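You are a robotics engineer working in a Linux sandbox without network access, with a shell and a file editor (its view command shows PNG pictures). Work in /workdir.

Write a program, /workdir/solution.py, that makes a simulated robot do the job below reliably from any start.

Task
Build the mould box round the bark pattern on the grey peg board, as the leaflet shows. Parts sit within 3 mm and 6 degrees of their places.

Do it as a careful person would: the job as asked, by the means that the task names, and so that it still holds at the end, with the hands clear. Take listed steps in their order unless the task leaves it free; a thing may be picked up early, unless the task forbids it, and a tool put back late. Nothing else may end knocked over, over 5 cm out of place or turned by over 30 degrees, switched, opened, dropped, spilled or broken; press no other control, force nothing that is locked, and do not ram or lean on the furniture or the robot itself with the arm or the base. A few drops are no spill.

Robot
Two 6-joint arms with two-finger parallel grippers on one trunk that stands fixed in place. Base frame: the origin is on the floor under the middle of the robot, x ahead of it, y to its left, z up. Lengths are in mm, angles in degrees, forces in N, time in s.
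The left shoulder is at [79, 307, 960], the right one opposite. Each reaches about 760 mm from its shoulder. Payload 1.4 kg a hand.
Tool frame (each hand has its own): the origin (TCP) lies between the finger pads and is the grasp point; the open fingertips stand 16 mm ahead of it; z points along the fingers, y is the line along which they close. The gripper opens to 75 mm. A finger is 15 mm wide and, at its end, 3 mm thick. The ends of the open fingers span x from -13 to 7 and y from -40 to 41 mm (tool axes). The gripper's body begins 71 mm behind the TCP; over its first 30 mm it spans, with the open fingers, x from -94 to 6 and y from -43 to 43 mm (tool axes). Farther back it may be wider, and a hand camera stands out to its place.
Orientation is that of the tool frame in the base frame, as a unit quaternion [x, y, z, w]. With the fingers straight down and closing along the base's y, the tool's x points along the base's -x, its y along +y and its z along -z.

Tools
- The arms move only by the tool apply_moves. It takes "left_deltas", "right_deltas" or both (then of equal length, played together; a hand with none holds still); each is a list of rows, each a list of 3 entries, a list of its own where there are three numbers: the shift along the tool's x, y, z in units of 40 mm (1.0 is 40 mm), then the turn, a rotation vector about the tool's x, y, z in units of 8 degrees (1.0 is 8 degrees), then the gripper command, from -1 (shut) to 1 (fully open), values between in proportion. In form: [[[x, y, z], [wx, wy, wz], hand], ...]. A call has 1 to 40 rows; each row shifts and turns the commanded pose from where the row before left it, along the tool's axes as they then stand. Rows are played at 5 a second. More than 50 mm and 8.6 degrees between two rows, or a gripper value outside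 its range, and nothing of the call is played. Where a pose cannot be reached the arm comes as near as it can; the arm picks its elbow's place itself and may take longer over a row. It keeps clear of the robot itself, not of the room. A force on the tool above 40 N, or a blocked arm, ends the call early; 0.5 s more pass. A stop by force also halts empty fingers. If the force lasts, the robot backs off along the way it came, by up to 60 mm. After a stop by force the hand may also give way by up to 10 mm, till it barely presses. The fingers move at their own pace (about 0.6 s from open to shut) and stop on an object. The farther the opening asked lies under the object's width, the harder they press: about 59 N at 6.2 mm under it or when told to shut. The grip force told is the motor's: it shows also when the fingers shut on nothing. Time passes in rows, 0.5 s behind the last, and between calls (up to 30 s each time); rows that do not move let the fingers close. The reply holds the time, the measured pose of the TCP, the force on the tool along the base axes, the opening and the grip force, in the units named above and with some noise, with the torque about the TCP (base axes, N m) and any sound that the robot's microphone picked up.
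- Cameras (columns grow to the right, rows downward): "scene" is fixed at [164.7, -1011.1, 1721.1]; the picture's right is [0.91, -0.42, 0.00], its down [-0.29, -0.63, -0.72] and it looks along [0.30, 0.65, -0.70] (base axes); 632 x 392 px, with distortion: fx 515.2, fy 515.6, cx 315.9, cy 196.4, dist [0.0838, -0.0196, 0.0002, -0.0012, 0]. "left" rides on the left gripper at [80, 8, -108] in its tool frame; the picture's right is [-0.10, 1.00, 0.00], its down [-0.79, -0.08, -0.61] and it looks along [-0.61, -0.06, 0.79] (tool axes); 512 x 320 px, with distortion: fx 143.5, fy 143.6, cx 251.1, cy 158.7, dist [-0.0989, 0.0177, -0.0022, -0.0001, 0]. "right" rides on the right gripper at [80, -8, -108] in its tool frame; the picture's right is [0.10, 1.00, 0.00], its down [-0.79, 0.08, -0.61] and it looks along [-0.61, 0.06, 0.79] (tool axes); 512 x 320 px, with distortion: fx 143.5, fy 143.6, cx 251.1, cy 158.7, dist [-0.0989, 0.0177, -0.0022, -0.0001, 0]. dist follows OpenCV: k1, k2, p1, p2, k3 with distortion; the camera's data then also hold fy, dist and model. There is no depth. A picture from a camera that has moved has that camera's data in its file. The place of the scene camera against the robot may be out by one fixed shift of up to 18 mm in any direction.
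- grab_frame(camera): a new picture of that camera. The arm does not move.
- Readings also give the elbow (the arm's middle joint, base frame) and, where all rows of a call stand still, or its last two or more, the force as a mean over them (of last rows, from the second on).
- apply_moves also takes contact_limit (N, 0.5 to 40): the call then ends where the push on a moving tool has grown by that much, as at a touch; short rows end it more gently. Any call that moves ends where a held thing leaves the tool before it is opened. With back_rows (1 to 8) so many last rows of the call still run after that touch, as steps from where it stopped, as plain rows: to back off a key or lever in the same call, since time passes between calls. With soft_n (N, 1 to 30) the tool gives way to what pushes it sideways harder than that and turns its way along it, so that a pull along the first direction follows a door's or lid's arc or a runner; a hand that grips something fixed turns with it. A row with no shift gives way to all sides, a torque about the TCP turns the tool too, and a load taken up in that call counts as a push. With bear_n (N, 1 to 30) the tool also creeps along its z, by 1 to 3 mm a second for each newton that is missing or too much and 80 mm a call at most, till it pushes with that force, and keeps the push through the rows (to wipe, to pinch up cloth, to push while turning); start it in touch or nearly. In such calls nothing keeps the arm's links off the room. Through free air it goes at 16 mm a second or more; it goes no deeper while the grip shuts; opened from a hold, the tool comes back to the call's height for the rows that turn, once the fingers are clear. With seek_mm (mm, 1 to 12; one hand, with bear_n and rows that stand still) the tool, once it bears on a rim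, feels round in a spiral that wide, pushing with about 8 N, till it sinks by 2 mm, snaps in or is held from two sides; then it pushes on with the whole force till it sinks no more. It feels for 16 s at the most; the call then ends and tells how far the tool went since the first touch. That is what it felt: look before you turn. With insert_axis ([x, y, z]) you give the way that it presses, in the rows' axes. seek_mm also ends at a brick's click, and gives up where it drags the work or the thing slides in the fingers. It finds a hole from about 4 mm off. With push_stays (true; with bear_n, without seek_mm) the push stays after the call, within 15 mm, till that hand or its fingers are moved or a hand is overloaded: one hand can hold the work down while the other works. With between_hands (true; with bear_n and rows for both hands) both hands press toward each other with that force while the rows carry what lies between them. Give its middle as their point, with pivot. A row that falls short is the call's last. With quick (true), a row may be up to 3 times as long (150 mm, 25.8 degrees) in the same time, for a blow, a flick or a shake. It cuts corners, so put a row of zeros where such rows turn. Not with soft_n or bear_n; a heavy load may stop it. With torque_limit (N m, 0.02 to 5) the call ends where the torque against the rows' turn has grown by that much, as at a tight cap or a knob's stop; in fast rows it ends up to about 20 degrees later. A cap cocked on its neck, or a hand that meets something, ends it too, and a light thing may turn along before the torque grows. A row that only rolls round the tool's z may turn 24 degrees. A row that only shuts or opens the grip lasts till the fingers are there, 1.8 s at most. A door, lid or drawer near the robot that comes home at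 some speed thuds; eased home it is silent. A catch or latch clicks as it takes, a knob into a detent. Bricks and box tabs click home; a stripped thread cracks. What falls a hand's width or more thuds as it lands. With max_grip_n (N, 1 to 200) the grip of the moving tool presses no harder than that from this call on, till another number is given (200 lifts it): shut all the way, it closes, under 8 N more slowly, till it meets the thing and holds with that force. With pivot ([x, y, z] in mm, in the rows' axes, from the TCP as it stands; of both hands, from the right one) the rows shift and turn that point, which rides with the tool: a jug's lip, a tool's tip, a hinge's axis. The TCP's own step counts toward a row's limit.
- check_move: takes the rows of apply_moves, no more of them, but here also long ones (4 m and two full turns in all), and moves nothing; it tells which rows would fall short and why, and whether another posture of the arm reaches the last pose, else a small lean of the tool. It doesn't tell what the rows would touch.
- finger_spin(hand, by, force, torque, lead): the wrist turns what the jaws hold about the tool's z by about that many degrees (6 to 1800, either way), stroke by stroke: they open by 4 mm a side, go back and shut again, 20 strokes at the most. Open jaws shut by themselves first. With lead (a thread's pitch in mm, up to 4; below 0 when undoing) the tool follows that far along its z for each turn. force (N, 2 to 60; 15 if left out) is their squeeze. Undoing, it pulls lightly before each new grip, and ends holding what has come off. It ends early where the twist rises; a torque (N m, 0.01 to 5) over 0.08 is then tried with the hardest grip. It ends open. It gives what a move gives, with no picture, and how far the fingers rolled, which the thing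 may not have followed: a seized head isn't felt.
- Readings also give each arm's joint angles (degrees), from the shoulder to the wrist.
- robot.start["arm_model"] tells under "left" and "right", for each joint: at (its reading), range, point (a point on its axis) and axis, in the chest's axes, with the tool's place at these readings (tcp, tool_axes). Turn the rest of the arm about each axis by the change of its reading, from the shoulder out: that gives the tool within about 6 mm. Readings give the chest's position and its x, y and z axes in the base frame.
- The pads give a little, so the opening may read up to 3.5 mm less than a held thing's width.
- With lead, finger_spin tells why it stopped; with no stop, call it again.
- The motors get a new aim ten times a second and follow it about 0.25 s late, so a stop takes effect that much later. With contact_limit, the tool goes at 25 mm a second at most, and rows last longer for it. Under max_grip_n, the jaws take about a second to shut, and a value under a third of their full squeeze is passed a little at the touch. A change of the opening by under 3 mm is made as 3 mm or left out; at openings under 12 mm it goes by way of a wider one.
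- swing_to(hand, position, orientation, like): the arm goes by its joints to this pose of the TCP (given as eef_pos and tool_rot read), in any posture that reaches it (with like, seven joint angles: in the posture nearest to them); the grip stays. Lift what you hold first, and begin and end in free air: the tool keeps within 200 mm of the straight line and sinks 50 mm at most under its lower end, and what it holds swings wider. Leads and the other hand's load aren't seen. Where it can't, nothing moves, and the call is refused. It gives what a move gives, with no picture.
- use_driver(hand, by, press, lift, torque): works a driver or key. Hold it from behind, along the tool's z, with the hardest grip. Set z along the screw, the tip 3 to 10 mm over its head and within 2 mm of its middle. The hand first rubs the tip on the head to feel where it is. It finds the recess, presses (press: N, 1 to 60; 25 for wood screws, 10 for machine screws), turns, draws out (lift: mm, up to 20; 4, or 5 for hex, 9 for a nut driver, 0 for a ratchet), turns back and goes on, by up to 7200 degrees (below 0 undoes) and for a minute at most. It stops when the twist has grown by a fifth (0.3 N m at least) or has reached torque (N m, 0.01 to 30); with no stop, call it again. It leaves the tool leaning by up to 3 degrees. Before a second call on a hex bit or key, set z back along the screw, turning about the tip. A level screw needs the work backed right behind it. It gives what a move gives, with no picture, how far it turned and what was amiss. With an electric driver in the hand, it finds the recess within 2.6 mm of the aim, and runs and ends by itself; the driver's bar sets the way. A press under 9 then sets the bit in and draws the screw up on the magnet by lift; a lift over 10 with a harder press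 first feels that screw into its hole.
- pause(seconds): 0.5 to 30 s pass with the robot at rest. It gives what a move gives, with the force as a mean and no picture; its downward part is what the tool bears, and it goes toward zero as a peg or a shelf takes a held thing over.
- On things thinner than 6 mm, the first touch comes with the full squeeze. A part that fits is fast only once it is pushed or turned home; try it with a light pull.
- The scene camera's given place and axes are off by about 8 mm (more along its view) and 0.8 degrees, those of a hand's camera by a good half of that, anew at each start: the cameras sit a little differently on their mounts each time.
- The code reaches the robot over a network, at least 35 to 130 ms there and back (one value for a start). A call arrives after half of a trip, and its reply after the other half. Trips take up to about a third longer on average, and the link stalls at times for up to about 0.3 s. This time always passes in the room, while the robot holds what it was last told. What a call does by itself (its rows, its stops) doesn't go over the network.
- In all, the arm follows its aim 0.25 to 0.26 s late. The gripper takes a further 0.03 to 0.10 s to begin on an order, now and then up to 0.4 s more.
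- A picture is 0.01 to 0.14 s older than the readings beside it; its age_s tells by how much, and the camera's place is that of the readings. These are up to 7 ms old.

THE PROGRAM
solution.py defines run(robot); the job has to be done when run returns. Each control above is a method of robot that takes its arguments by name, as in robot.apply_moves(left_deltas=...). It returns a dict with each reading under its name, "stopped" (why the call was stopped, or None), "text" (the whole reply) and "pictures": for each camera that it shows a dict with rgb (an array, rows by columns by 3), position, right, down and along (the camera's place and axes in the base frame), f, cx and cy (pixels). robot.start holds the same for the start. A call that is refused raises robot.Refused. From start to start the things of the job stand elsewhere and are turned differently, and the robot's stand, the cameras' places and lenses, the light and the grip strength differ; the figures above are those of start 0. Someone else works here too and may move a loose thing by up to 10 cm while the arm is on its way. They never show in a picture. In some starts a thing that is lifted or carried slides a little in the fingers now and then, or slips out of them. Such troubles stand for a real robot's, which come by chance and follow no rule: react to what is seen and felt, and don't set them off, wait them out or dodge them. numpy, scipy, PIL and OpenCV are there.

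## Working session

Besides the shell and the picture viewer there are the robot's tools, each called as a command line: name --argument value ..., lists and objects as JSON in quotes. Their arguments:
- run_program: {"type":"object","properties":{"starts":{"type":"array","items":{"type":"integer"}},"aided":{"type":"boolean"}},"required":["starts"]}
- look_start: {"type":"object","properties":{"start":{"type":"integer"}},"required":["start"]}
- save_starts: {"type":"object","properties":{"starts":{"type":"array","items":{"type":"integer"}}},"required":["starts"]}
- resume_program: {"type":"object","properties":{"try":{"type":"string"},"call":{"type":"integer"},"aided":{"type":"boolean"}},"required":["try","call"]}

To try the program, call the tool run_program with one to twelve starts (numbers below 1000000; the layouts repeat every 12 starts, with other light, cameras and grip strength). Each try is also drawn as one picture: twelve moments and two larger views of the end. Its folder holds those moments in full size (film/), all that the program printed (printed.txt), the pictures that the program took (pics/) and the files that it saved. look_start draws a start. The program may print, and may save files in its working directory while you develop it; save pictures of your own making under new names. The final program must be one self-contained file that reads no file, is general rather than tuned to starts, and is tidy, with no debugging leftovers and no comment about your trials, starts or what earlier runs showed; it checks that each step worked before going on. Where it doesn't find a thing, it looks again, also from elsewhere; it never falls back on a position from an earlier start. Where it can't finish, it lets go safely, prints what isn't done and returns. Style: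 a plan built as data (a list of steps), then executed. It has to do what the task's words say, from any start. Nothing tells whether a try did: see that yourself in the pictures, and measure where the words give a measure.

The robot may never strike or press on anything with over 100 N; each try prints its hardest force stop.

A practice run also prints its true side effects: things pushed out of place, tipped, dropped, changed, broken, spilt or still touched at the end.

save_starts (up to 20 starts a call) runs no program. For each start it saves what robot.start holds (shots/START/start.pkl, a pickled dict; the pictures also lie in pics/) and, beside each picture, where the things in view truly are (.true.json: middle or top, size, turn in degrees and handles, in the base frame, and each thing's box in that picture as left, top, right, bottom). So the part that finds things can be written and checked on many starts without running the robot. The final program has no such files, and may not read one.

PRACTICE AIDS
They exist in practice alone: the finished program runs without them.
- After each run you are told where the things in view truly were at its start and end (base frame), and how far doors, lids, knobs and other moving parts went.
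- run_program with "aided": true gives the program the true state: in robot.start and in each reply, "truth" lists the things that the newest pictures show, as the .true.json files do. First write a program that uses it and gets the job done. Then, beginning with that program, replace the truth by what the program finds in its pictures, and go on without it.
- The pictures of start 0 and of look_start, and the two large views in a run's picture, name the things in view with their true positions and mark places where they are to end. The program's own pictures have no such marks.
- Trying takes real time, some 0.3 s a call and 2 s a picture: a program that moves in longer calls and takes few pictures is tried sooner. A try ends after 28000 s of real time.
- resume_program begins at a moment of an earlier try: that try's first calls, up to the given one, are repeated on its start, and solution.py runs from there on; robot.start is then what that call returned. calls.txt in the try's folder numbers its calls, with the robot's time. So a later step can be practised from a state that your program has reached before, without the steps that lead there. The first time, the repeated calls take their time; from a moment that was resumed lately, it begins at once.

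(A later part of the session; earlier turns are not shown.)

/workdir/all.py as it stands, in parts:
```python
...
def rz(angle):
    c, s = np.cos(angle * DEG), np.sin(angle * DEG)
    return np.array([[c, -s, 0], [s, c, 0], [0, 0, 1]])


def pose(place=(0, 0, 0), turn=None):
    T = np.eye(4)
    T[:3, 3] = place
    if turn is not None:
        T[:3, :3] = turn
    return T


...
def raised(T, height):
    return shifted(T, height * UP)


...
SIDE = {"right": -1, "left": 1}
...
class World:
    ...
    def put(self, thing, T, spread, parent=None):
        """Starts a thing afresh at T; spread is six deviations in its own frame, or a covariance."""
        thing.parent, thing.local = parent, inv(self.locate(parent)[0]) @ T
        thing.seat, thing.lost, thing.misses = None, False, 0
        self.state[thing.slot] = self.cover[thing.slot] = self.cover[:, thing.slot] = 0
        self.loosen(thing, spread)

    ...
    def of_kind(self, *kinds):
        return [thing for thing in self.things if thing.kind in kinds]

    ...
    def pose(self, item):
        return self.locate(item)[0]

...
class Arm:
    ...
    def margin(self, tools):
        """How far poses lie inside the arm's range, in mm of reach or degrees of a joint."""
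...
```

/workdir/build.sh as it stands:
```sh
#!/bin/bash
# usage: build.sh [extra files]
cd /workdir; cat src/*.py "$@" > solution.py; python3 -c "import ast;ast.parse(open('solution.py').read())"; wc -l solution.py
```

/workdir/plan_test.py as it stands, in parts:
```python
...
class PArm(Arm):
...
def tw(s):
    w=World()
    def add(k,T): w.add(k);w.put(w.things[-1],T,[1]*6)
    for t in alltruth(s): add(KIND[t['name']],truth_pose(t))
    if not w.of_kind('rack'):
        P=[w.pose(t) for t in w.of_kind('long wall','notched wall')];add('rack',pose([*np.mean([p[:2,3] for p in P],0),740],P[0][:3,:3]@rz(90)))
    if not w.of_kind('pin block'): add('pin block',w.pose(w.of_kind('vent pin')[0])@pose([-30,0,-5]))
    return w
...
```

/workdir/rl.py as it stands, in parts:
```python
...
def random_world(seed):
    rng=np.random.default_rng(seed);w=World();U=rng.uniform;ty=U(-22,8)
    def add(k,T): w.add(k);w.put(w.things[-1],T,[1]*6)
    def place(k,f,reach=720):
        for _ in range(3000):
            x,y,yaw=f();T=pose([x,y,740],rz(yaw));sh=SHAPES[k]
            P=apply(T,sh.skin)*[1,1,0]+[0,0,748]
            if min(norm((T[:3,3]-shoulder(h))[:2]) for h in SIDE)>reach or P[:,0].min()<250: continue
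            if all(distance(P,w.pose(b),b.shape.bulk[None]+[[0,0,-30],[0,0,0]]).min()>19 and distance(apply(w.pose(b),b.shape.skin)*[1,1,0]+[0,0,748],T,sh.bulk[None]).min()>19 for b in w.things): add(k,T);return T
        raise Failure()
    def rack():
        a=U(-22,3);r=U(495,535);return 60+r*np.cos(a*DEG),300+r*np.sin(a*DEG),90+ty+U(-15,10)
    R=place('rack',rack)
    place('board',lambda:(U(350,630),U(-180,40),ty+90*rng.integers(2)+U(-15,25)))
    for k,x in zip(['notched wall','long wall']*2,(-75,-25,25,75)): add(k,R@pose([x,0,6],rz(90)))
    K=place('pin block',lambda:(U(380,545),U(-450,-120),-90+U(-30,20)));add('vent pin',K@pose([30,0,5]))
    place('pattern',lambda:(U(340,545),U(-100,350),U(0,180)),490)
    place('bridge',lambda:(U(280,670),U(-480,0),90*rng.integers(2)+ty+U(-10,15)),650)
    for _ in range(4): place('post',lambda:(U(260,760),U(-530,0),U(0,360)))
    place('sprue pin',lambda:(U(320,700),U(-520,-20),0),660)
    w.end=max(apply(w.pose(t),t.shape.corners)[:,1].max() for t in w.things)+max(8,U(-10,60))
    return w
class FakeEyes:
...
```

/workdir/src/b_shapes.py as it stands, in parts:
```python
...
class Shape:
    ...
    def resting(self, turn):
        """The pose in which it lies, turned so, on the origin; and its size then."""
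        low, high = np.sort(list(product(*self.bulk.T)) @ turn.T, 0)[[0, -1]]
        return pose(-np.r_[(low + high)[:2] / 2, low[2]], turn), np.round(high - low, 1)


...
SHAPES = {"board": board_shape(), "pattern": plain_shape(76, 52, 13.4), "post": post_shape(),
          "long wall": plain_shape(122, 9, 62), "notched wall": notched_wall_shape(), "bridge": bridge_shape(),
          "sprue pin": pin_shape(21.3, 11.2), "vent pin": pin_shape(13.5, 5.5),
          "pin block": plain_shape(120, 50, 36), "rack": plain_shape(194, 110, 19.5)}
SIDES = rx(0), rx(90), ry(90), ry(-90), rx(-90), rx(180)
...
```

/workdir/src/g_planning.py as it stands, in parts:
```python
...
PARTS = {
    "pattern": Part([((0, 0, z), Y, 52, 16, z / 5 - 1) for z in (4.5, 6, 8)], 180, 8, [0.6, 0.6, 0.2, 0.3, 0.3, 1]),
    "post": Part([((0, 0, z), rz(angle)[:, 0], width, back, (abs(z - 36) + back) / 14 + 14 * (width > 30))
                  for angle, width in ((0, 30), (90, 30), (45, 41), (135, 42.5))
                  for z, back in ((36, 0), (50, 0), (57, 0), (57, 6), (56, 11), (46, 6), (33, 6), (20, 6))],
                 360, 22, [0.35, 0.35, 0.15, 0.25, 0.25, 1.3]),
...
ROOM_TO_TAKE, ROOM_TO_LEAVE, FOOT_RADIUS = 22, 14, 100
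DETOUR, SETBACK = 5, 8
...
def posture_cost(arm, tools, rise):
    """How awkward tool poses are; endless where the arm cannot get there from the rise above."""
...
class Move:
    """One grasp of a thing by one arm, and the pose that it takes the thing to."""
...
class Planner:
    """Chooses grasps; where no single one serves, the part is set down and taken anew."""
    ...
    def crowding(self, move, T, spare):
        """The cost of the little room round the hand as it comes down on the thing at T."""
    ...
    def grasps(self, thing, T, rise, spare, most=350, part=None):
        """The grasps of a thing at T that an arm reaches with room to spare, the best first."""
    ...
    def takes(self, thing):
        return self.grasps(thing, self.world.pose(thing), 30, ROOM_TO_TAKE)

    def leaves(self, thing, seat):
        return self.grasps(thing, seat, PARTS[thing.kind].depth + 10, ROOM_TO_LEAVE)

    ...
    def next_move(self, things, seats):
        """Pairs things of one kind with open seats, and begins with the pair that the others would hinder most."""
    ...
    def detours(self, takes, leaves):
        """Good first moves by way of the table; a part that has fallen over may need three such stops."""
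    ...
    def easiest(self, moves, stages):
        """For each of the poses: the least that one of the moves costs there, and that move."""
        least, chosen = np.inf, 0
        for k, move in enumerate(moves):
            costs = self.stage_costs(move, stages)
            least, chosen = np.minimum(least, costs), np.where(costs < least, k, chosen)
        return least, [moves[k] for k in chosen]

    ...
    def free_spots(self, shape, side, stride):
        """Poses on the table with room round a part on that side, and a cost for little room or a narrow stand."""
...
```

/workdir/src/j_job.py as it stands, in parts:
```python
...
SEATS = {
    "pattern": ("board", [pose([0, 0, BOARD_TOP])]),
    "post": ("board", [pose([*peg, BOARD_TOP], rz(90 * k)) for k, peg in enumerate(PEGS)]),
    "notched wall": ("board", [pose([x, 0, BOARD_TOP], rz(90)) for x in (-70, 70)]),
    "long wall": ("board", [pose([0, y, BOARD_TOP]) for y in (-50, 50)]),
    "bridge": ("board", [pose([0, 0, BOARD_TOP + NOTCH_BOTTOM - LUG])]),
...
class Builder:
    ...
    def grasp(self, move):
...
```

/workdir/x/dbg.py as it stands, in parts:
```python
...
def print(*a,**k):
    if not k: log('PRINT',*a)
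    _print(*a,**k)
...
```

```bash
cd /workdir && grep -n "PICK\|PRINT\|ADOPT\|truth\|SEATED\|!!\|ONWARD" runs/026_start76/debug.txt | sed -n '/injected/,$p' | cut -c1-170 | head -50
```

```text
218:[615 868s]    !! injected drop [379.7  56.4 796.4]
219:[615 868s] PRINT Setback: the right arm stopped: (practice drop) the held thing left the tool.
230:[632 893s] ADOPT longW1 [440.1  46.3 743.2] yaw -100 tilt 90
231:[632 893s]       truth {'centre': [408.0, 50.0, 744.0], 'yaw': -100.0, 'tilt': 90} est centre [409.6  51.8 743.2]
232:[632 893s] PICK longW1 right [440.1  46.3 743.2] yaw -100 tilt 90 pitch 30>-60 tcp [ 8.  13.9 31. ] cost 38.0 -> [ 406.8 -324.5  799.6] yaw 30 tilt 90 stage
243:[669 955s] PICK longW1 right [ 409.7 -325.4  799.6] yaw -86 tilt 90 pitch 10>10 tcp [ 0.  0. 31.] cost 20.3 -> [ 460.  -309.   799.5] yaw 90 tilt 90 stage
254:[703 1014s] PICK longW1 right [ 459.7 -307.7  800.2] yaw -69 tilt 91 pitch 9>10 tcp [ 0.  0. 31.] cost 20.1 -> [ 380.  -309.   799.4] yaw 90 tilt 90 stage
265:[737 1063s] PICK longW1 right [ 380.1 -309.8  800.4] yaw 9 tilt 90 pitch 10>10 tcp [ 0.  0. 31.] cost 19.9 -> [ 492.  -329.9  799.4] yaw -105 tilt 90 stage
276:[769 1109s] PICK longW1 right [ 491.2 -330.1  800.8] yaw 11 tilt 90 pitch 10>10 tcp [ 0.  0. 31.] cost 20.1 -> [ 412.  -329.9  799.4] yaw -105 tilt 90 stage
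287:[804 1154s] PICK longW1 right [ 410.9 -329.7  800.2] yaw -14 tilt 90 pitch 10>10 tcp [ 0.  0. 31.] cost 20.1 -> [ 532.  -329.9  799.4] yaw -105 tilt 90 stage
295:[829 1187s] PRINT Setback: the long wall has slid in the fingers.
296:[830 1189s] ONWARD 18.768673777616804 [ 412.  -329.9  799.4] yaw -105 tilt 90 False
302:[852 1220s] PICK longW1 right [ 413.3 -330.6  800. ] yaw 25 tilt 90 pitch 10>10 tcp [ 0.  0. 31.] cost 20.1 -> [ 532.  -329.9  799.4] yaw -105 tilt 90 stage
313:[888 1266s] PICK longW1 right [ 535.6 -331.8  799.9] yaw 80 tilt 90 pitch 10>10 tcp [ 0.  0. 31.] cost 20.0 -> [ 412.  -329.9  799.4] yaw -105 tilt 90 stage
324:[922 1310s] PICK longW1 right [ 414.4 -330.4  799.8] yaw -43 tilt 90 pitch 10>10 tcp [ 0.  0. 31.] cost 20.1 -> [ 532.  -329.9  799.4] yaw -105 tilt 90 stage
335:[956 1355s] PICK longW1 right [ 530.  -330.3  799.9] yaw -41 tilt 90 pitch 10>10 tcp [ 0.  0. 31.] cost 20.0 -> [ 412.  -329.9  799.4] yaw -105 tilt 90 stage
346:[992 1401s] PICK longW1 right [ 412.8 -329.6  799.9] yaw -33 tilt 90 pitch 10>10 tcp [ 0.  0. 31.] cost 20.1 -> [ 532.  -329.9  799.4] yaw -105 tilt 90 stage
357:[1028 1448s] PICK longW1 right [ 535.2 -330.3  799.6] yaw 16 tilt 90 pitch 10>10 tcp [ 0.  0. 31.] cost 20.0 -> [ 412.  -329.9  799.4] yaw -105 tilt 90 stage
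365:[1053 1482s] PRINT Setback: the long wall has slid in the fingers.
366:[1054 1484s] ONWARD 18.681230290899943 [ 412.  -329.9  799.3] yaw -105 tilt 90 False
372:[1074 1512s] PICK longW1 right [ 411.4 -329.8  799.6] yaw 88 tilt 90 pitch 10>10 tcp [ 0.  0. 31.] cost 20.1 -> [ 532.  -329.9  799.3] yaw -105 tilt 90 stage
383:[1108 1558s] PICK longW1 right [ 530.8 -330.8  799.7] yaw 14 tilt 90 pitch 10>10 tcp [ 0.  0. 31.] cost 20.3 -> [ 452.  -369.9  799.3] yaw -105 tilt 90 stage
394:[1141 1602s] PICK longW1 right [ 451.7 -370.8  799.6] yaw 68 tilt 90 pitch 10>10 tcp [ 0.  0. 31.] cost 20.1 -> [ 380.  -309.   799.3] yaw 90 tilt 90 stage
405:[1178 1653s] PICK longW1 right [ 378.8 -309.3  799.7] yaw -146 tilt 90 pitch 10>10 tcp [ 0.  0. 31.] cost 19.9 -> [ 492.  -329.9  799.3] yaw -105 tilt 90 stage
413:[1207 1695s] PRINT Setback: the long wall has slid in the fingers.
414:[1208 1697s] ONWARD 18.573836020307997 [ 412.  -329.9  799.3] yaw -105 tilt 90 False
420:[1227 1725s] PICK longW1 right [ 412.  -330.   799.7] yaw -14 tilt 90 pitch 10>10 tcp [ 0.  0. 31.] cost 20.1 -> [ 532.  -329.9  799.3] yaw -105 tilt 90 stage
431:[1260 1769s] PICK longW1 right [ 530.9 -330.8  799.8] yaw -5 tilt 90 pitch 10>10 tcp [ 0.  0. 31.] cost 20.0 -> [ 412.  -329.9  799.3] yaw -105 tilt 90 stage
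442:[1297 1816s] PICK longW1 right [ 409.9 -329.1  799.9] yaw -87 tilt 90 pitch 10>10 tcp [ 0.  0. 31.] cost 20.1 -> [ 532.  -329.9  799.3] yaw -105 tilt 90 stage
453:[1332 1862s] PICK longW1 right [ 532.3 -328.9  799.9] yaw 24 tilt 90 pitch 10>10 tcp [ 0.  0. 31.] cost 20.0 -> [ 412.  -329.9  799.2] yaw -105 tilt 90 stage
464:[1367 1907s] PICK longW1 right [ 410.8 -329.5  799.6] yaw -94 tilt 90 pitch 10>10 tcp [ 0.  0. 31.] cost 20.1 -> [ 532.  -329.9  799.2] yaw -105 tilt 90 stage
475:[1401 1951s] PICK longW1 right [ 530.4 -331.4  799.1] yaw -42 tilt 90 pitch 10>10 tcp [ 0.  0. 31.] cost 20.0 -> [ 412.  -329.9  799.2] yaw -105 tilt 90 stage
486:[1437 1998s] PICK longW1 right [ 412.4 -331.2  799.1] yaw -72 tilt 90 pitch 10>10 tcp [ 0.  0. 31.] cost 20.1 -> [ 532.  -329.9  799.2] yaw -105 tilt 90 stage
497:[1471 2042s] PICK longW1 right [ 530.6 -331.5  799.7] yaw -24 tilt 90 pitch 10>10 tcp [ 0.  0. 31.] cost 20.0 -> [ 412.  -329.9  799.2] yaw -105 tilt 90 stage
508:[1505 2085s] PICK longW1 right [ 412.7 -330.1  799.5] yaw -9 tilt 90 pitch 10>10 tcp [ 0.  0. 31.] cost 20.1 -> [ 532.  -329.9  799.2] yaw -105 tilt 90 stage
519:[1546 2137s] PICK longW1 right [ 532.7 -330.3  799.6] yaw -35 tilt 90 pitch 10>10 tcp [ 0.  0. 31.] cost 20.3 -> [ 452.  -369.9  799.2] yaw -105 tilt 90 stage
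530:[1581 2183s] PICK longW1 right [ 451.2 -370.   799.6] yaw -34 tilt 90 pitch 10>10 tcp [ 0.  0. 31.] cost 20.1 -> [ 380.  -309.   799.2] yaw 90 tilt 90 stage
541:[1616 2232s] PICK longW1 right [ 379.6 -308.6  799.4] yaw -142 tilt 90 pitch 10>10 tcp [ 0.  0. 31.] cost 19.9 -> [ 492.  -329.9  799.2] yaw -105 tilt 90 stage
552:[1651 2281s] PICK longW1 right [ 491.8 -331.5  800. ] yaw 66 tilt 90 pitch 10>10 tcp [ 0.  0. 31.] cost 20.1 -> [ 412.  -329.9  799.2] yaw -105 tilt 90 stage
563:[1685 2325s] PICK longW1 right [ 411.6 -329.2  799.3] yaw 38 tilt 90 pitch 10>10 tcp [ 0.  0. 31.] cost 20.1 -> [ 532.  -329.9  799.2] yaw -105 tilt 90 stage
574:[1717 2368s] PICK longW1 right [ 532.5 -328.9  799.8] yaw -13 tilt 90 pitch 10>10 tcp [ 0.  0. 31.] cost 20.0 -> [ 412.  -329.9  799.2] yaw -105 tilt 90 stage
585:[1754 2415s] PICK longW1 right [ 408.2 -328.7  799.3] yaw -65 tilt 90 pitch 10>10 tcp [ 0.  0. 31.] cost 20.1 -> [ 492.  -329.9  799.1] yaw -105 tilt 90 stage
596:[1789 2460s] PICK longW1 right [ 491.7 -331.1  799.4] yaw -18 tilt 90 pitch 10>10 tcp [ 0.  0. 31.] cost 20.2 -> [ 380.  -309.   799.1] yaw 90 tilt 90 stage
607:[1824 2509s] PICK longW1 right [ 380.5 -309.3  799.2] yaw -58 tilt 90 pitch 10>10 tcp [ 0.  0. 31.] cost 19.9 -> [ 492.  -329.9  799.1] yaw -105 tilt 90 stage
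618:[1857 2555s] PICK longW1 right [ 491.9 -330.1  799. ] yaw 9 tilt 90 pitch 10>10 tcp [ 0.  0. 31.] cost 20.1 -> [ 412.  -329.9  799.1] yaw -105 tilt 90 stage
629:[1893 2601s] PICK longW1 right [ 414.9 -330.7  799. ] yaw -32 tilt 90 pitch 10>10 tcp [ 0.  0. 31.] cost 20.1 -> [ 532.  -329.9  799.1] yaw -105 tilt 90 stage
640:[1931 2649s] PICK longW1 right [ 532.7 -330.6  799.2] yaw -26 tilt 90 pitch 10>10 tcp [ 0.  0. 31.] cost 20.4 -> [ 380.  -309.   799.1] yaw 90 tilt 90 stage
651:[1966 2698s] PICK longW1 right [ 380.5 -308.5  799.3] yaw -38 tilt 90 pitch 10>10 tcp [ 0.  0. 31.] cost 19.9 -> [ 492.  -329.9  799. ] yaw -105 tilt 90 stage
662:[2002 2748s] PICK longW1 right [ 492.8 -329.3  799. ] yaw 26 tilt 90 pitch 10>10 tcp [ 0.  0. 31.] cost 20.1 -> [ 412.  -329.9  799. ] yaw -105 tilt 90 stage
673:[2037 2794s] PICK longW1 right [ 414.2 -330.1  799.5] yaw 48 tilt 91 pitch 9>10 tcp [ 0.  0. 31.] cost 20.1 -> [ 532.  -329.9  799. ] yaw -105 tilt 90 stage
```

```bash
cd /workdir && export OMP_NUM_THREADS=1 OPENBLAS_NUM_THREADS=1 && ./build.sh && sed -n 60,90p rl.py && cat > t3.py <<'EOF'
from rl import *
w=tw(4);w.end=458;arms=[PArm(w,h) for h in SIDE];B=w.of_kind('board')[0];w.put(B,pose([586,45,740],rz(24)),[1]*6)
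for kind in ('pattern','post','notched wall','long wall'):
    for t,s in zip(w.of_kind(kind),SEATS[kind][1]): w.put(t,w.pose(B)@s,[1]*6,B);t.seat=t.local
L=w.of_kind('long wall')[0];seat=w.pose(L)
w.put(L,pose([412,-330,740],rz(-105))@SHAPES['long wall'].resting(SIDES[2])[0],[1]*6)
p=Planner(FakeEyes(w,arms,280));takes,leaves=p.takes(L),p.leaves(L,seat)
d=lambda m:'%s g%s dir%s c%.1f'%(m.arm.hand[0],m.grasp[:3,3].round(),m.grasp[:3,2].round(2),m.cost)
print(len(takes),len(leaves));print([d(m) for m in leaves[:4]])
for m in sorted(p.detours(takes,leaves),key=lambda m:m.cost)[:3]: print(d(m),m.target[:3,3],m.target[2,:3].round(1))
print(sorted({tuple(m.grasp[:3,2].round(2)) for m in takes if m.width<20})[::4])
print(sorted({(m.arm.hand[0],)+tuple(m.grasp[:3,2].round(2)) for m in leaves if m.width<20}))
EOF
python3 t3.py | cut -c1-900
```

```text
2351 solution.py
            seats=[x for x in seats if not m.seats or norm(apply(x,m.thing.shape.middle)-apply(m.target,m.thing.shape.middle))>5]
        else: ok=False;out.append('LOOP')
    return ok,out
def world_for(a):
    if a[0]=='r': w=tw(int(a[1:]));w.end=ENDS[int(a[1:])];return w
    for k in range(9):
        try: return random_world(int(a)+1000*k)
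        except Failure: pass
if __name__=='__main__':
    for a in sys.argv[1:]:
        t0=time.time();w=world_for(a);T=w.pose(w.of_kind('board')[0]);ok,out=full(w)
        print(a,'ok' if ok else 'BAD','(%.0f,%.0f,%.0f)'%(*T[:2,3],heading(T[:3,0])),' '.join(out),'%.0fs'%(time.time()-t0),flush=True)
207 27
['r g[ 0.  0. 31.] dir[ 0.64  0.   -0.77] c2.4', 'r g[ 0.  0. 31.] dir[ 0.71  0.   -0.71] c2.7', 'r g[ 0.  0. 47.] dir[ 0.71  0.   -0.71] c2.9', 'r g[ 0.  0. 47.] dir[ 0.64  0.   -0.77] c3.1']
r g[ 0.  0. 31.] dir[ 0.98  0.   -0.17] c21.1 [ 340. -371.  801.] [-1.  0.  0.]
r g[ 0.  0. 31.] dir[ 0.98  0.   -0.17] c21.1 [ 340. -229.  801.] [-1.  0.  0.]
r g[ 0.  0. 31.] dir[ 0.98  0.   -0.17] c21.1 [ 340. -189.  801.] [-1.  0.  0.]
[(np.float64(0.64), np.float64(0.0), np.float64(-0.77)), (np.float64(0.87), np.float64(0.0), np.float64(-0.5)), (np.float64(0.94), np.float64(0.0), np.float64(-0.34)), (np.float64(0.98), np.float64(0.0), np.float64(-0.17)), (np.float64(1.0), np.float64(0.0), np.float64(0.09))]
[('l', np.float64(0.87), np.float64(0.0), np.float64(-0.5)), ('l', np.float64(0.91), np.float64(0.0), np.float64(-0.42)), ('r', np.float64(0.57), np.float64(0.0), np.float64(-0.82)), ('r', np.float64(0.64), np.float64(0.0), np.float64(-0.77)), ('r', np.float64(0.71), np.float64(0.0), np.float64(-0.71)), ('r', np.float64(0.77), np.float64(0.0), np.float64(-0.64)), ('r', np.float64(0.82), np.float64(0.0), np.float64(-0.57)), ('r', np.float64(0.87), np.float64(0.0), np.float64(-0.5)), ('r', np.float64(0.91), np.float64(0.0), np.float64(-0.42))]
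```

```bash
cd /workdir && export OMP_NUM_THREADS=1 OPENBLAS_NUM_THREADS=1 && cat >> t3.py <<'EOF'
self=p;thing=L;part=PARTS[L.kind]
stages, room = zip(*(self.free_spots(thing.shape, side, 4) for side in part.sides));print([len(s) for s in stages])
places, room = np.concatenate(stages), np.concatenate(room) + DETOUR
best = {(leave.arm, leave.family): leave for leave in sorted(leaves, key=lambda leave: -leave.cost)}
nexts = [replace(leave, thing=thing, grasp=part.grasps[leave.family]) for leave in best.values()]
onward, after = self.easiest(nexts, stages);there,take=self.easiest(takes,stages);total=there+onward+room
n=0
for i,k in enumerate(np.argsort(total)[:1500]):
    a,b=self.crowding(take[k], places[k], ROOM_TO_LEAVE),self.crowding(after[k], places[k], ROOM_TO_TAKE)
    if i<5 or a+b<99 and (n:=n+1)<5: print(i,'%.1f'%total[k],places[k][:3,3].round(),places[k][2,:3].round(),d(take[k]),'|',d(after[k]),a,b)
EOF
python3 t3.py | tail -11 | cut -c1-250
```

```text
[('l', np.float64(0.87), np.float64(0.0), np.float64(-0.5)), ('l', np.float64(0.91), np.float64(0.0), np.float64(-0.42)), ('r', np.float64(0.57), np.float64(0.0), np.float64(-0.82)), ('r', np.float64(0.64), np.float64(0.0), np.float64(-0.77)), ('r', 
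[696, 308, 1228, 1228, 300, 696]
0 19.9 [ 340. -371.  801.] [-1.  0.  0.] r g[ 0.  0. 31.] dir[ 0.98  0.   -0.17] c1.2 | r g[ 0.  0. 31.] dir[ 0.71  0.   -0.71] c2.7 0.6835782522807428 0.5
1 19.9 [ 340. -229.  801.] [-1.  0.  0.] r g[ 0.  0. 31.] dir[ 0.98  0.   -0.17] c1.2 | r g[ 0.  0. 31.] dir[ 0.71  0.   -0.71] c2.7 0.6835782522807428 0.5
2 19.9 [ 340. -189.  801.] [-1.  0.  0.] r g[ 0.  0. 31.] dir[ 0.98  0.   -0.17] c1.2 | r g[ 0.  0. 31.] dir[ 0.71  0.   -0.71] c2.7 0.6835782522807428 0.5
3 19.9 [ 348. -330.  801.] [-1.  0.  0.] r g[ 0.  0. 31.] dir[ 0.98  0.   -0.17] c1.2 | r g[ 0.  0. 31.] dir[ 0.71  0.   -0.71] c2.7 0.6835782522807381 0.5000000000000113
4 20.0 [ 348. -270.  801.] [-1.  0.  0.] r g[ 0.  0. 31.] dir[ 0.98  0.   -0.17] c1.2 | r g[ 0.  0. 31.] dir[ 0.71  0.   -0.71] c2.7 0.6835782522807381 0.5000000000000113
5 20.0 [ 348. -230.  801.] [-1.  0.  0.] r g[ 0.  0. 31.] dir[ 0.98  0.   -0.17] c1.2 | r g[ 0.  0. 31.] dir[ 0.71  0.   -0.71] c2.7 0.6835782522807428 0.5000000000000113
6 20.0 [ 348. -370.  801.] [-1.  0.  0.] r g[ 0.  0. 31.] dir[ 0.98  0.   -0.17] c1.2 | r g[ 0.  0. 31.] dir[ 0.71  0.   -0.71] c2.7 0.6835782522807357 0.5000000000000113
7 20.0 [ 340. -149.  801.] [-1.  0.  0.] r g[ 0.  0. 31.] dir[ 0.98  0.   -0.17] c1.2 | r g[ 0.  0. 31.] dir[ 0.71  0.   -0.71] c2.7 0.6835782522807472 0.5000000000000113
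9 20.0 [ 548. -270.  801.] [-1.  0.  0.] r g[ 0.  0. 31.] dir[ 0.98  0.   -0.17] c1.2 | r g[ 0.  0. 31.] dir[ 0.71  0.   -0.71] c2.7 0.6835782522807472 0.5000000000000226
```

```bash
cd /workdir && export OMP_NUM_THREADS=1 OPENBLAS_NUM_THREADS=1 && head -9 t3.py > t4.py && sed -i '/^print(len(takes)/d' t4.py && cat >> t4.py <<'EOF'
for i in range(3):
    p=Planner(FakeEyes(w,arms,280));m=p.next_move([L],[seat]);print(d(m),m.target[:3,3],m.target[2,:3].round(1),m.seats)
    if m.seats: break
    w.put(L,m.target,[1]*6)
    p=Planner(FakeEyes(w,arms,280));T=m.target;part=PARTS[L.kind];leaves=p.leaves(L,seat)
    for lv in leaves[:3]:
        for g in np.nonzero(part.families==lv.family)[0]:
            tool=T@part.grasps[g]
            if tool[2,2]<-.4: mv=Move(0,L,lv.arm,part.grasps[g],9,lv.family);print('   ',d(mv),g==lv.family,'post %.1f margin %.1f %.1f'%(posture_cost(lv.arm,tool,30),lv.arm.margin(tool),lv.arm.margin(raised(tool,35))),'crowd',p.crowding(mv,T,ROOM_TO_TAKE))
EOF
python3 t4.py | cut -c1-250
```

```text
r g[ 0.  0. 31.] dir[ 0.98  0.   -0.17] c21.1 [ 340. -371.  801.] [-1.  0.  0.] False
    r g[ 0.  0. 31.] dir[ 0.64  0.   -0.77] c0.0 True post 9.1 margin 39.2 36.1 crowd 0.5
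    r g[ 0.  0. 31.] dir[0.64 0.   0.77] c0.0 False post 9.3 margin 25.4 20.0 crowd 0.5
    r g[ 0.  0. 31.] dir[ 0.71  0.   -0.71] c0.0 True post 7.7 margin 43.0 38.7 crowd 0.5
    r g[ 0.  0. 31.] dir[0.71 0.   0.71] c0.0 False post 7.9 margin 29.5 23.8 crowd 0.5
    r g[ 0.  0. 15.] dir[0.71 0.   0.71] c0.0 False post 8.0 margin 26.6 21.0 crowd 0.5
    r g[ 0.  0. 47.] dir[ 0.71  0.   -0.71] c0.0 False post 7.8 margin 42.1 35.5 crowd 0.5
l g[ 0.  0. 31.] dir[ 0.42  0.   -0.91] c20.3 [380. 100. 740.] [0. 0. 1.] False
    r g[ 0.  0. 31.] dir[ 0.64  0.   -0.77] c0.0 True post 1.2 margin 70.3 75.0 crowd 0.5000000000000113
    r g[ 0.  0. 31.] dir[-0.64  0.   -0.77] c0.0 False post inf margin -99.1 -101.4 crowd 0.5000000000000113
    r g[ 0.  0. 31.] dir[ 0.71  0.   -0.71] c0.0 True post 1.6 margin 71.4 75.9 crowd 0.5000000000000113
    r g[ 0.  0. 31.] dir[-0.71  0.   -0.71] c0.0 False post inf margin -116.7 -118.4 crowd 0.5
    r g[ 0.  0. 47.] dir[ 0.71  0.   -0.71] c0.0 False post 1.6 margin 73.8 75.9 crowd 0.5000000000000113
    r g[ 0.  0. 47.] dir[-0.71  0.   -0.71] c0.0 False post inf margin -117.2 -119.8 crowd 0.5
r g[ 0.  0. 31.] dir[ 0.64  0.   -0.77] c4.2 [606.34  -0.68 762.  ] [0. 0. 1.] True
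```

```bash
cd /workdir && grep -n "PICK\|PRINT\|ADOPT\|truth\|!!\|ONWARD" runs/026_start74/debug.txt | sed -n '/injected/,$p' | cut -c1-170 | grep -v "PICK [nlb]" | head -30; grep -n "PICK\|PRINT\|ADOPT\|truth\|!!\|ONWARD\|SLID" runs/026_start73/debug.txt | sed -n '/injected/,$p' | cut -c1-170 | head -12
```

```text
95:[174 250s]    !! injected drop [ 433.6 -218.5  802.4]
96:[174 250s] PRINT Setback: the right arm stopped: (practice drop) the held thing left the tool.
105:[189 267s] ADOPT post10 [ 436.2 -219.   739.1] yaw 77 tilt 0
106:[189 267s]       truth {'centre': [433.0, -218.0, 773.0], 'yaw': 77.0, 'tilt': 0} est centre [ 436.2 -219.1  772.1]
107:[189 267s] PICK post11 right [ 436.1 -272.6  739.4] yaw 6 tilt 0 pitch 40>40 tcp [ 0.  0. 36.] cost 4.6 -> [572.3  24.5 761. ] yaw 102 tilt 0 seat
121:[223 343s] PICK post11 left [569.6  27.1 761.7] yaw 102 tilt 0 pitch 35>35 tcp [ 0.  0. 36.] cost 2.9 -> [452.9  -2.9 761.1] yaw 15 tilt 0 seat
130:[259 410s] PRINT Setback: the post has slid in the fingers.
131:[260 413s] ONWARD 1.1893295826261139 [453.4  -3.1 761. ] yaw 15 tilt 0 True
140:[286 445s] PICK post10 left [ 436.3 -219.4  739.1] yaw 77 tilt 0 pitch 55>55 tcp [ 0.  0. 36.] cost 7.9 -> [588.6  34.  761.2] yaw 105 tilt 0 seat
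159:[354 537s] PICK post9 right [ 568.9 -117.5  739.6] yaw 34 tilt 1 pitch 25>25 tcp [ 0.  0. 36.] cost 9.8 -> [ 360.  -100.   739.6] yaw 75 tilt 0 stage
170:[394 599s] PICK post9 left [ 358.7 -101.6  739.7] yaw 75 tilt 0 pitch 20>20 tcp [ 0.  0. 36.] cost 1.7 -> [562.1 130.2 761.2] yaw -165 tilt 0 seat
184:[441 673s] PICK post12 right [ 690.  -114.7  740.2] yaw -30 tilt 0 pitch 65>65 tcp [  0.  -10.   60.6] cost 14.8 -> [427.   93.3 761.2] yaw -75 tilt 0 seat
187:[453 696s] PRINT Setback: the right arm cannot reach that far.
188:[453 696s] PICK post12 right [ 695.4 -106.2  739.9] yaw -20 tilt 0 pitch 65>65 tcp [-10.    0.   60.6] cost 19.1 -> [ 360.  -100.   739.3] yaw -15 tilt 0 stage
191:[462 711s] PRINT Setback: the right arm cannot reach that far.
192:[462 711s] PICK post12 right [ 689.8 -114.5  739.9] yaw -30 tilt 0 pitch 65>65 tcp [  0.  -10.   60.6] cost 14.1 -> [427.1  93.2 761.2] yaw -75 tilt 0 seat
279:[724 1051s] PICK sprue13 right [ 697.7 -214.8  739.2] yaw -90 tilt 0 pitch 50>50 tcp [-1.6 -5.9 69.1] cost 7.2 -> [487.2  58.  779.4] yaw -45 tilt 0 seat
294:[765 1105s] PICK vent14 right [ 554.7 -253.4  743.9] yaw -137 tilt 2 pitch 46>45 tcp [ 5.7  0.  69.7] cost 5.9 -> [532.4  70.5 780.7] yaw -150 tilt 0 seat
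300:[781 1130s]    !! None ['heard: thud']
301:[781 1130s]    !! injected drop [ 548.3 -256.7  845.9]
302:[781 1130s] PRINT Setback: the right arm stopped: (practice drop) the held thing left the tool.
311:[796 1150s] ADOPT vent14 [ 406.4 -259.9  737.8] yaw 165 tilt 80
312:[796 1150s]       truth {'centre': [434.0, -270.0, 745.0], 'yaw': -156.0, 'tilt': 84} est centre [ 438.  -271.2  743.7]
313:[796 1150s] PRINT Setback: no hand can take the vent pin as it seems to lie.
322:[808 1172s] ADOPT vent14 [ 405.2 -261.3  744.8] yaw 160 tilt 90
323:[808 1172s]       truth {'centre': [434.0, -270.0, 745.0], 'yaw': -156.0, 'tilt': 84} est centre [ 437.6 -271.5  745. ]
324:[808 1172s] PRINT Stopping: no hand has a way to go on.
325:[810 1182s] PRINT Not done: put the vent pin in the yellow hole; check the box from three sides.
92:[252 390s]    !! injected drop [622.2 -72.2 792.9]
93:[252 390s] PRINT Setback: the right arm stopped: (practice drop) the held thing left the tool.
102:[267 410s] ADOPT post11 [ 708.2 -246.2  761.2] yaw 1 tilt 93
103:[267 410s]       truth {'centre': [617.0, -74.0, 773.0], 'yaw': 149.0, 'tilt': 0} est centre [ 707.9 -213.2  759.5]
104:[267 410s] PRINT Setback: no hand can take the post as it seems to lie.
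113:[279 437s] ADOPT post11 [621.2 -73.3 737.3] yaw 148 tilt 0
114:[279 437s]       truth {'centre': [617.0, -74.0, 773.0], 'yaw': 149.0, 'tilt': 0} est centre [621.1 -73.3 770.3]
115:[279 437s] PICK post11 right [621.2 -73.3 737.3] yaw 148 tilt 0 pitch 40>40 tcp [ 0.  0. 36.] cost 4.1 -> [ 472.9 -148.4  759. ] yaw 164 tilt 0 seat
129:[327 511s] PICK notchedW3 left [552.3 156.3 744.7] yaw 5 tilt 1 pitch 25>25 tcp [ 0.  0. 34.] cost 2.5 -> [ 324.4 -157.6  759.3] yaw -106 tilt 0 seat
144:[372 573s] PICK notchedW4 right [561.6  55.8 743.6] yaw 5 tilt 0 pitch 40>40 tcp [ 0.  0. 45.] cost 5.0 -> [ 459.1 -196.4  758.9] yaw 74 tilt 0 seat
159:[421 640s] PICK longW1 left [547.7 206.6 744.6] yaw 5 tilt 1 pitch 31>30 tcp [ 0.  0. 47.] cost 3.6 -> [ 405.8 -128.8  759.1] yaw -16 tilt 0 seat
174:[462 695s] PICK longW2 right [556.8 105.8 743.8] yaw 5 tilt 0 pitch 50>50 tcp [ 0.  0. 47.] cost 6.9 -> [ 377.8 -224.9  758.9] yaw -16 tilt 0 seat
```

```bash
cd /workdir && sed -n '107,131p' runs/026_start74/debug.txt | cut -c1-170; sed -n '184,192p' runs/026_start74/debug.txt | cut -c1-150
```

```text
[189 267s] PICK post11 right [ 436.1 -272.6  739.4] yaw 6 tilt 0 pitch 40>40 tcp [ 0.  0. 36.] cost 4.6 -> [572.3  24.5 761. ] yaw 102 tilt 0 seat
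[193 305s]   pic 44 r post11:0.63   
[196 307s]   pic 45 r post11:0.63   
[198 310s]   settled [ 0.2  0.2 -0.2] rot [-0.2  0.2  0.2] 
[199 312s]   hold 29.5 [-0.  -0.1 -0.8  0.2 -0.3 -0.2]
[202 315s]   pic 46 r post11:0.55  inhand [ 0.1  0.2 -1.   0.2 -0.2 -0.1] err [-1.3  0.6  1.4] tilt 1/0
[207 326s]   watch (array([559. , 203.5, 857.6]), '249')
[210 327s]   pic 47 r board0:0.77,0.86 post11:0.66,0.82  inhand [-0.2  0.3 -0.5 -0.1 -0.  -0.3] err [0.6 1.  1.3] tilt 1/1
[214 332s]   pic 49 r board0:0.78,0.87 post11:0.58,0.77  inhand [-0.1  0.3 -0.7 -0.2  0.  -0.4] err [ 0.6 -0.1  0.9] tilt 4/4
[215 334s]   settled [-19.3  -9.3 -15.5] rot [ 0.5  4.9 -1.5] STRAINED
[216 336s]   pressed [-19.3  -6.4  -9.8] lag [ -0.6   0.7  -0.1 -11.5   1.9   0.6] F [-5.1, -1.1, 6.5] open 29.5
[217 338s]   pressed [-4.   2.4  9.6] lag [ -1.    2.1  -0.4 -12.2   1.9   0.9] F [-11.8, -4.0, 8.9] open 29.5
[223 343s]   pic 51 r board0:0.66,0.84/s8 post11:0.58,0.75/s18   
[223 343s] BERTH [507.5  63.6 739.1] yaw 15 tilt 0 -> [507.5  63.6 739.1] yaw 15 tilt 0
[223 343s] PICK post11 left [569.6  27.1 761.7] yaw 102 tilt 0 pitch 35>35 tcp [ 0.  0. 36.] cost 2.9 -> [452.9  -2.9 761.1] yaw 15 tilt 0 seat
[233 378s]   pic 53 l board0:0.84 post11:0.63   
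[236 381s]   pic 54 l board0:0.87 post11:0.65   
[243 389s]   settled [-0.5 -0.4 -1.6] rot [-0.4 -0.3  0.4] 
[244 390s]   hold 29.5 [-1.4  0.2 -0.9  0.4  0.4 -0.5]
[247 393s]   pic 55 l board0:0.87 post11:0.72  inhand [-1.3 -0.1 -1.2  0.4  0.4 -0.2] err [1.7 0.1 1.2] tilt 1/1
[252 404s]   watch (array([ 389.9, -143.6,  856.7]), '205')
[255 406s]   pic 56 l board0:0.87,0.69 post11:0.65,0.67  inhand [-1.2 -0.1 -1.4  0.3  0.7 -0.2] err [0.  0.1 0.9] tilt 1/2
[259 410s]   pic 58 l board0:0.86,0.71 post11:0.62,0.86/s8  inhand [ 1.5 -0.   1.7  0.3 -2.9 -0. ] err [0.8 0.2 1.3] tilt 3/3
[259 410s] PRINT Setback: the post has slid in the fingers.
[260 413s] ONWARD 1.1893295826261139 [453.4  -3.1 761. ] yaw 15 tilt 0 True
[441 673s] PICK post12 right [ 690.  -114.7  740.2] yaw -30 tilt 0 pitch 65>65 tcp [  0.  -10.   60.6] cost 14.8 -> [427.   93.3 761.2] yaw -75 tilt 0
[450 693s]   pic 95 r board0:0.72 post12:0.63   
[453 696s]   pic 96 r board0:0.63 post12:0.60/s8 *post9:0.16 *post10:0.24   
[453 696s] PRINT Setback: the right arm cannot reach that far.
[453 696s] PICK post12 right [ 695.4 -106.2  739.9] yaw -20 tilt 0 pitch 65>65 tcp [-10.    0.   60.6] cost 19.1 -> [ 360.  -100.   739.3] yaw -15 til
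[459 708s]   pic 97 r post12:0.64/s8   
[462 711s]   pic 98 r post12:0.48   
[462 711s] PRINT Setback: the right arm cannot reach that far.
[462 711s] PICK post12 right [ 689.8 -114.5  739.9] yaw -30 tilt 0 pitch 65>65 tcp [  0.  -10.   60.6] cost 14.1 -> [427.1  93.2 761.2] yaw -75 tilt 0
```

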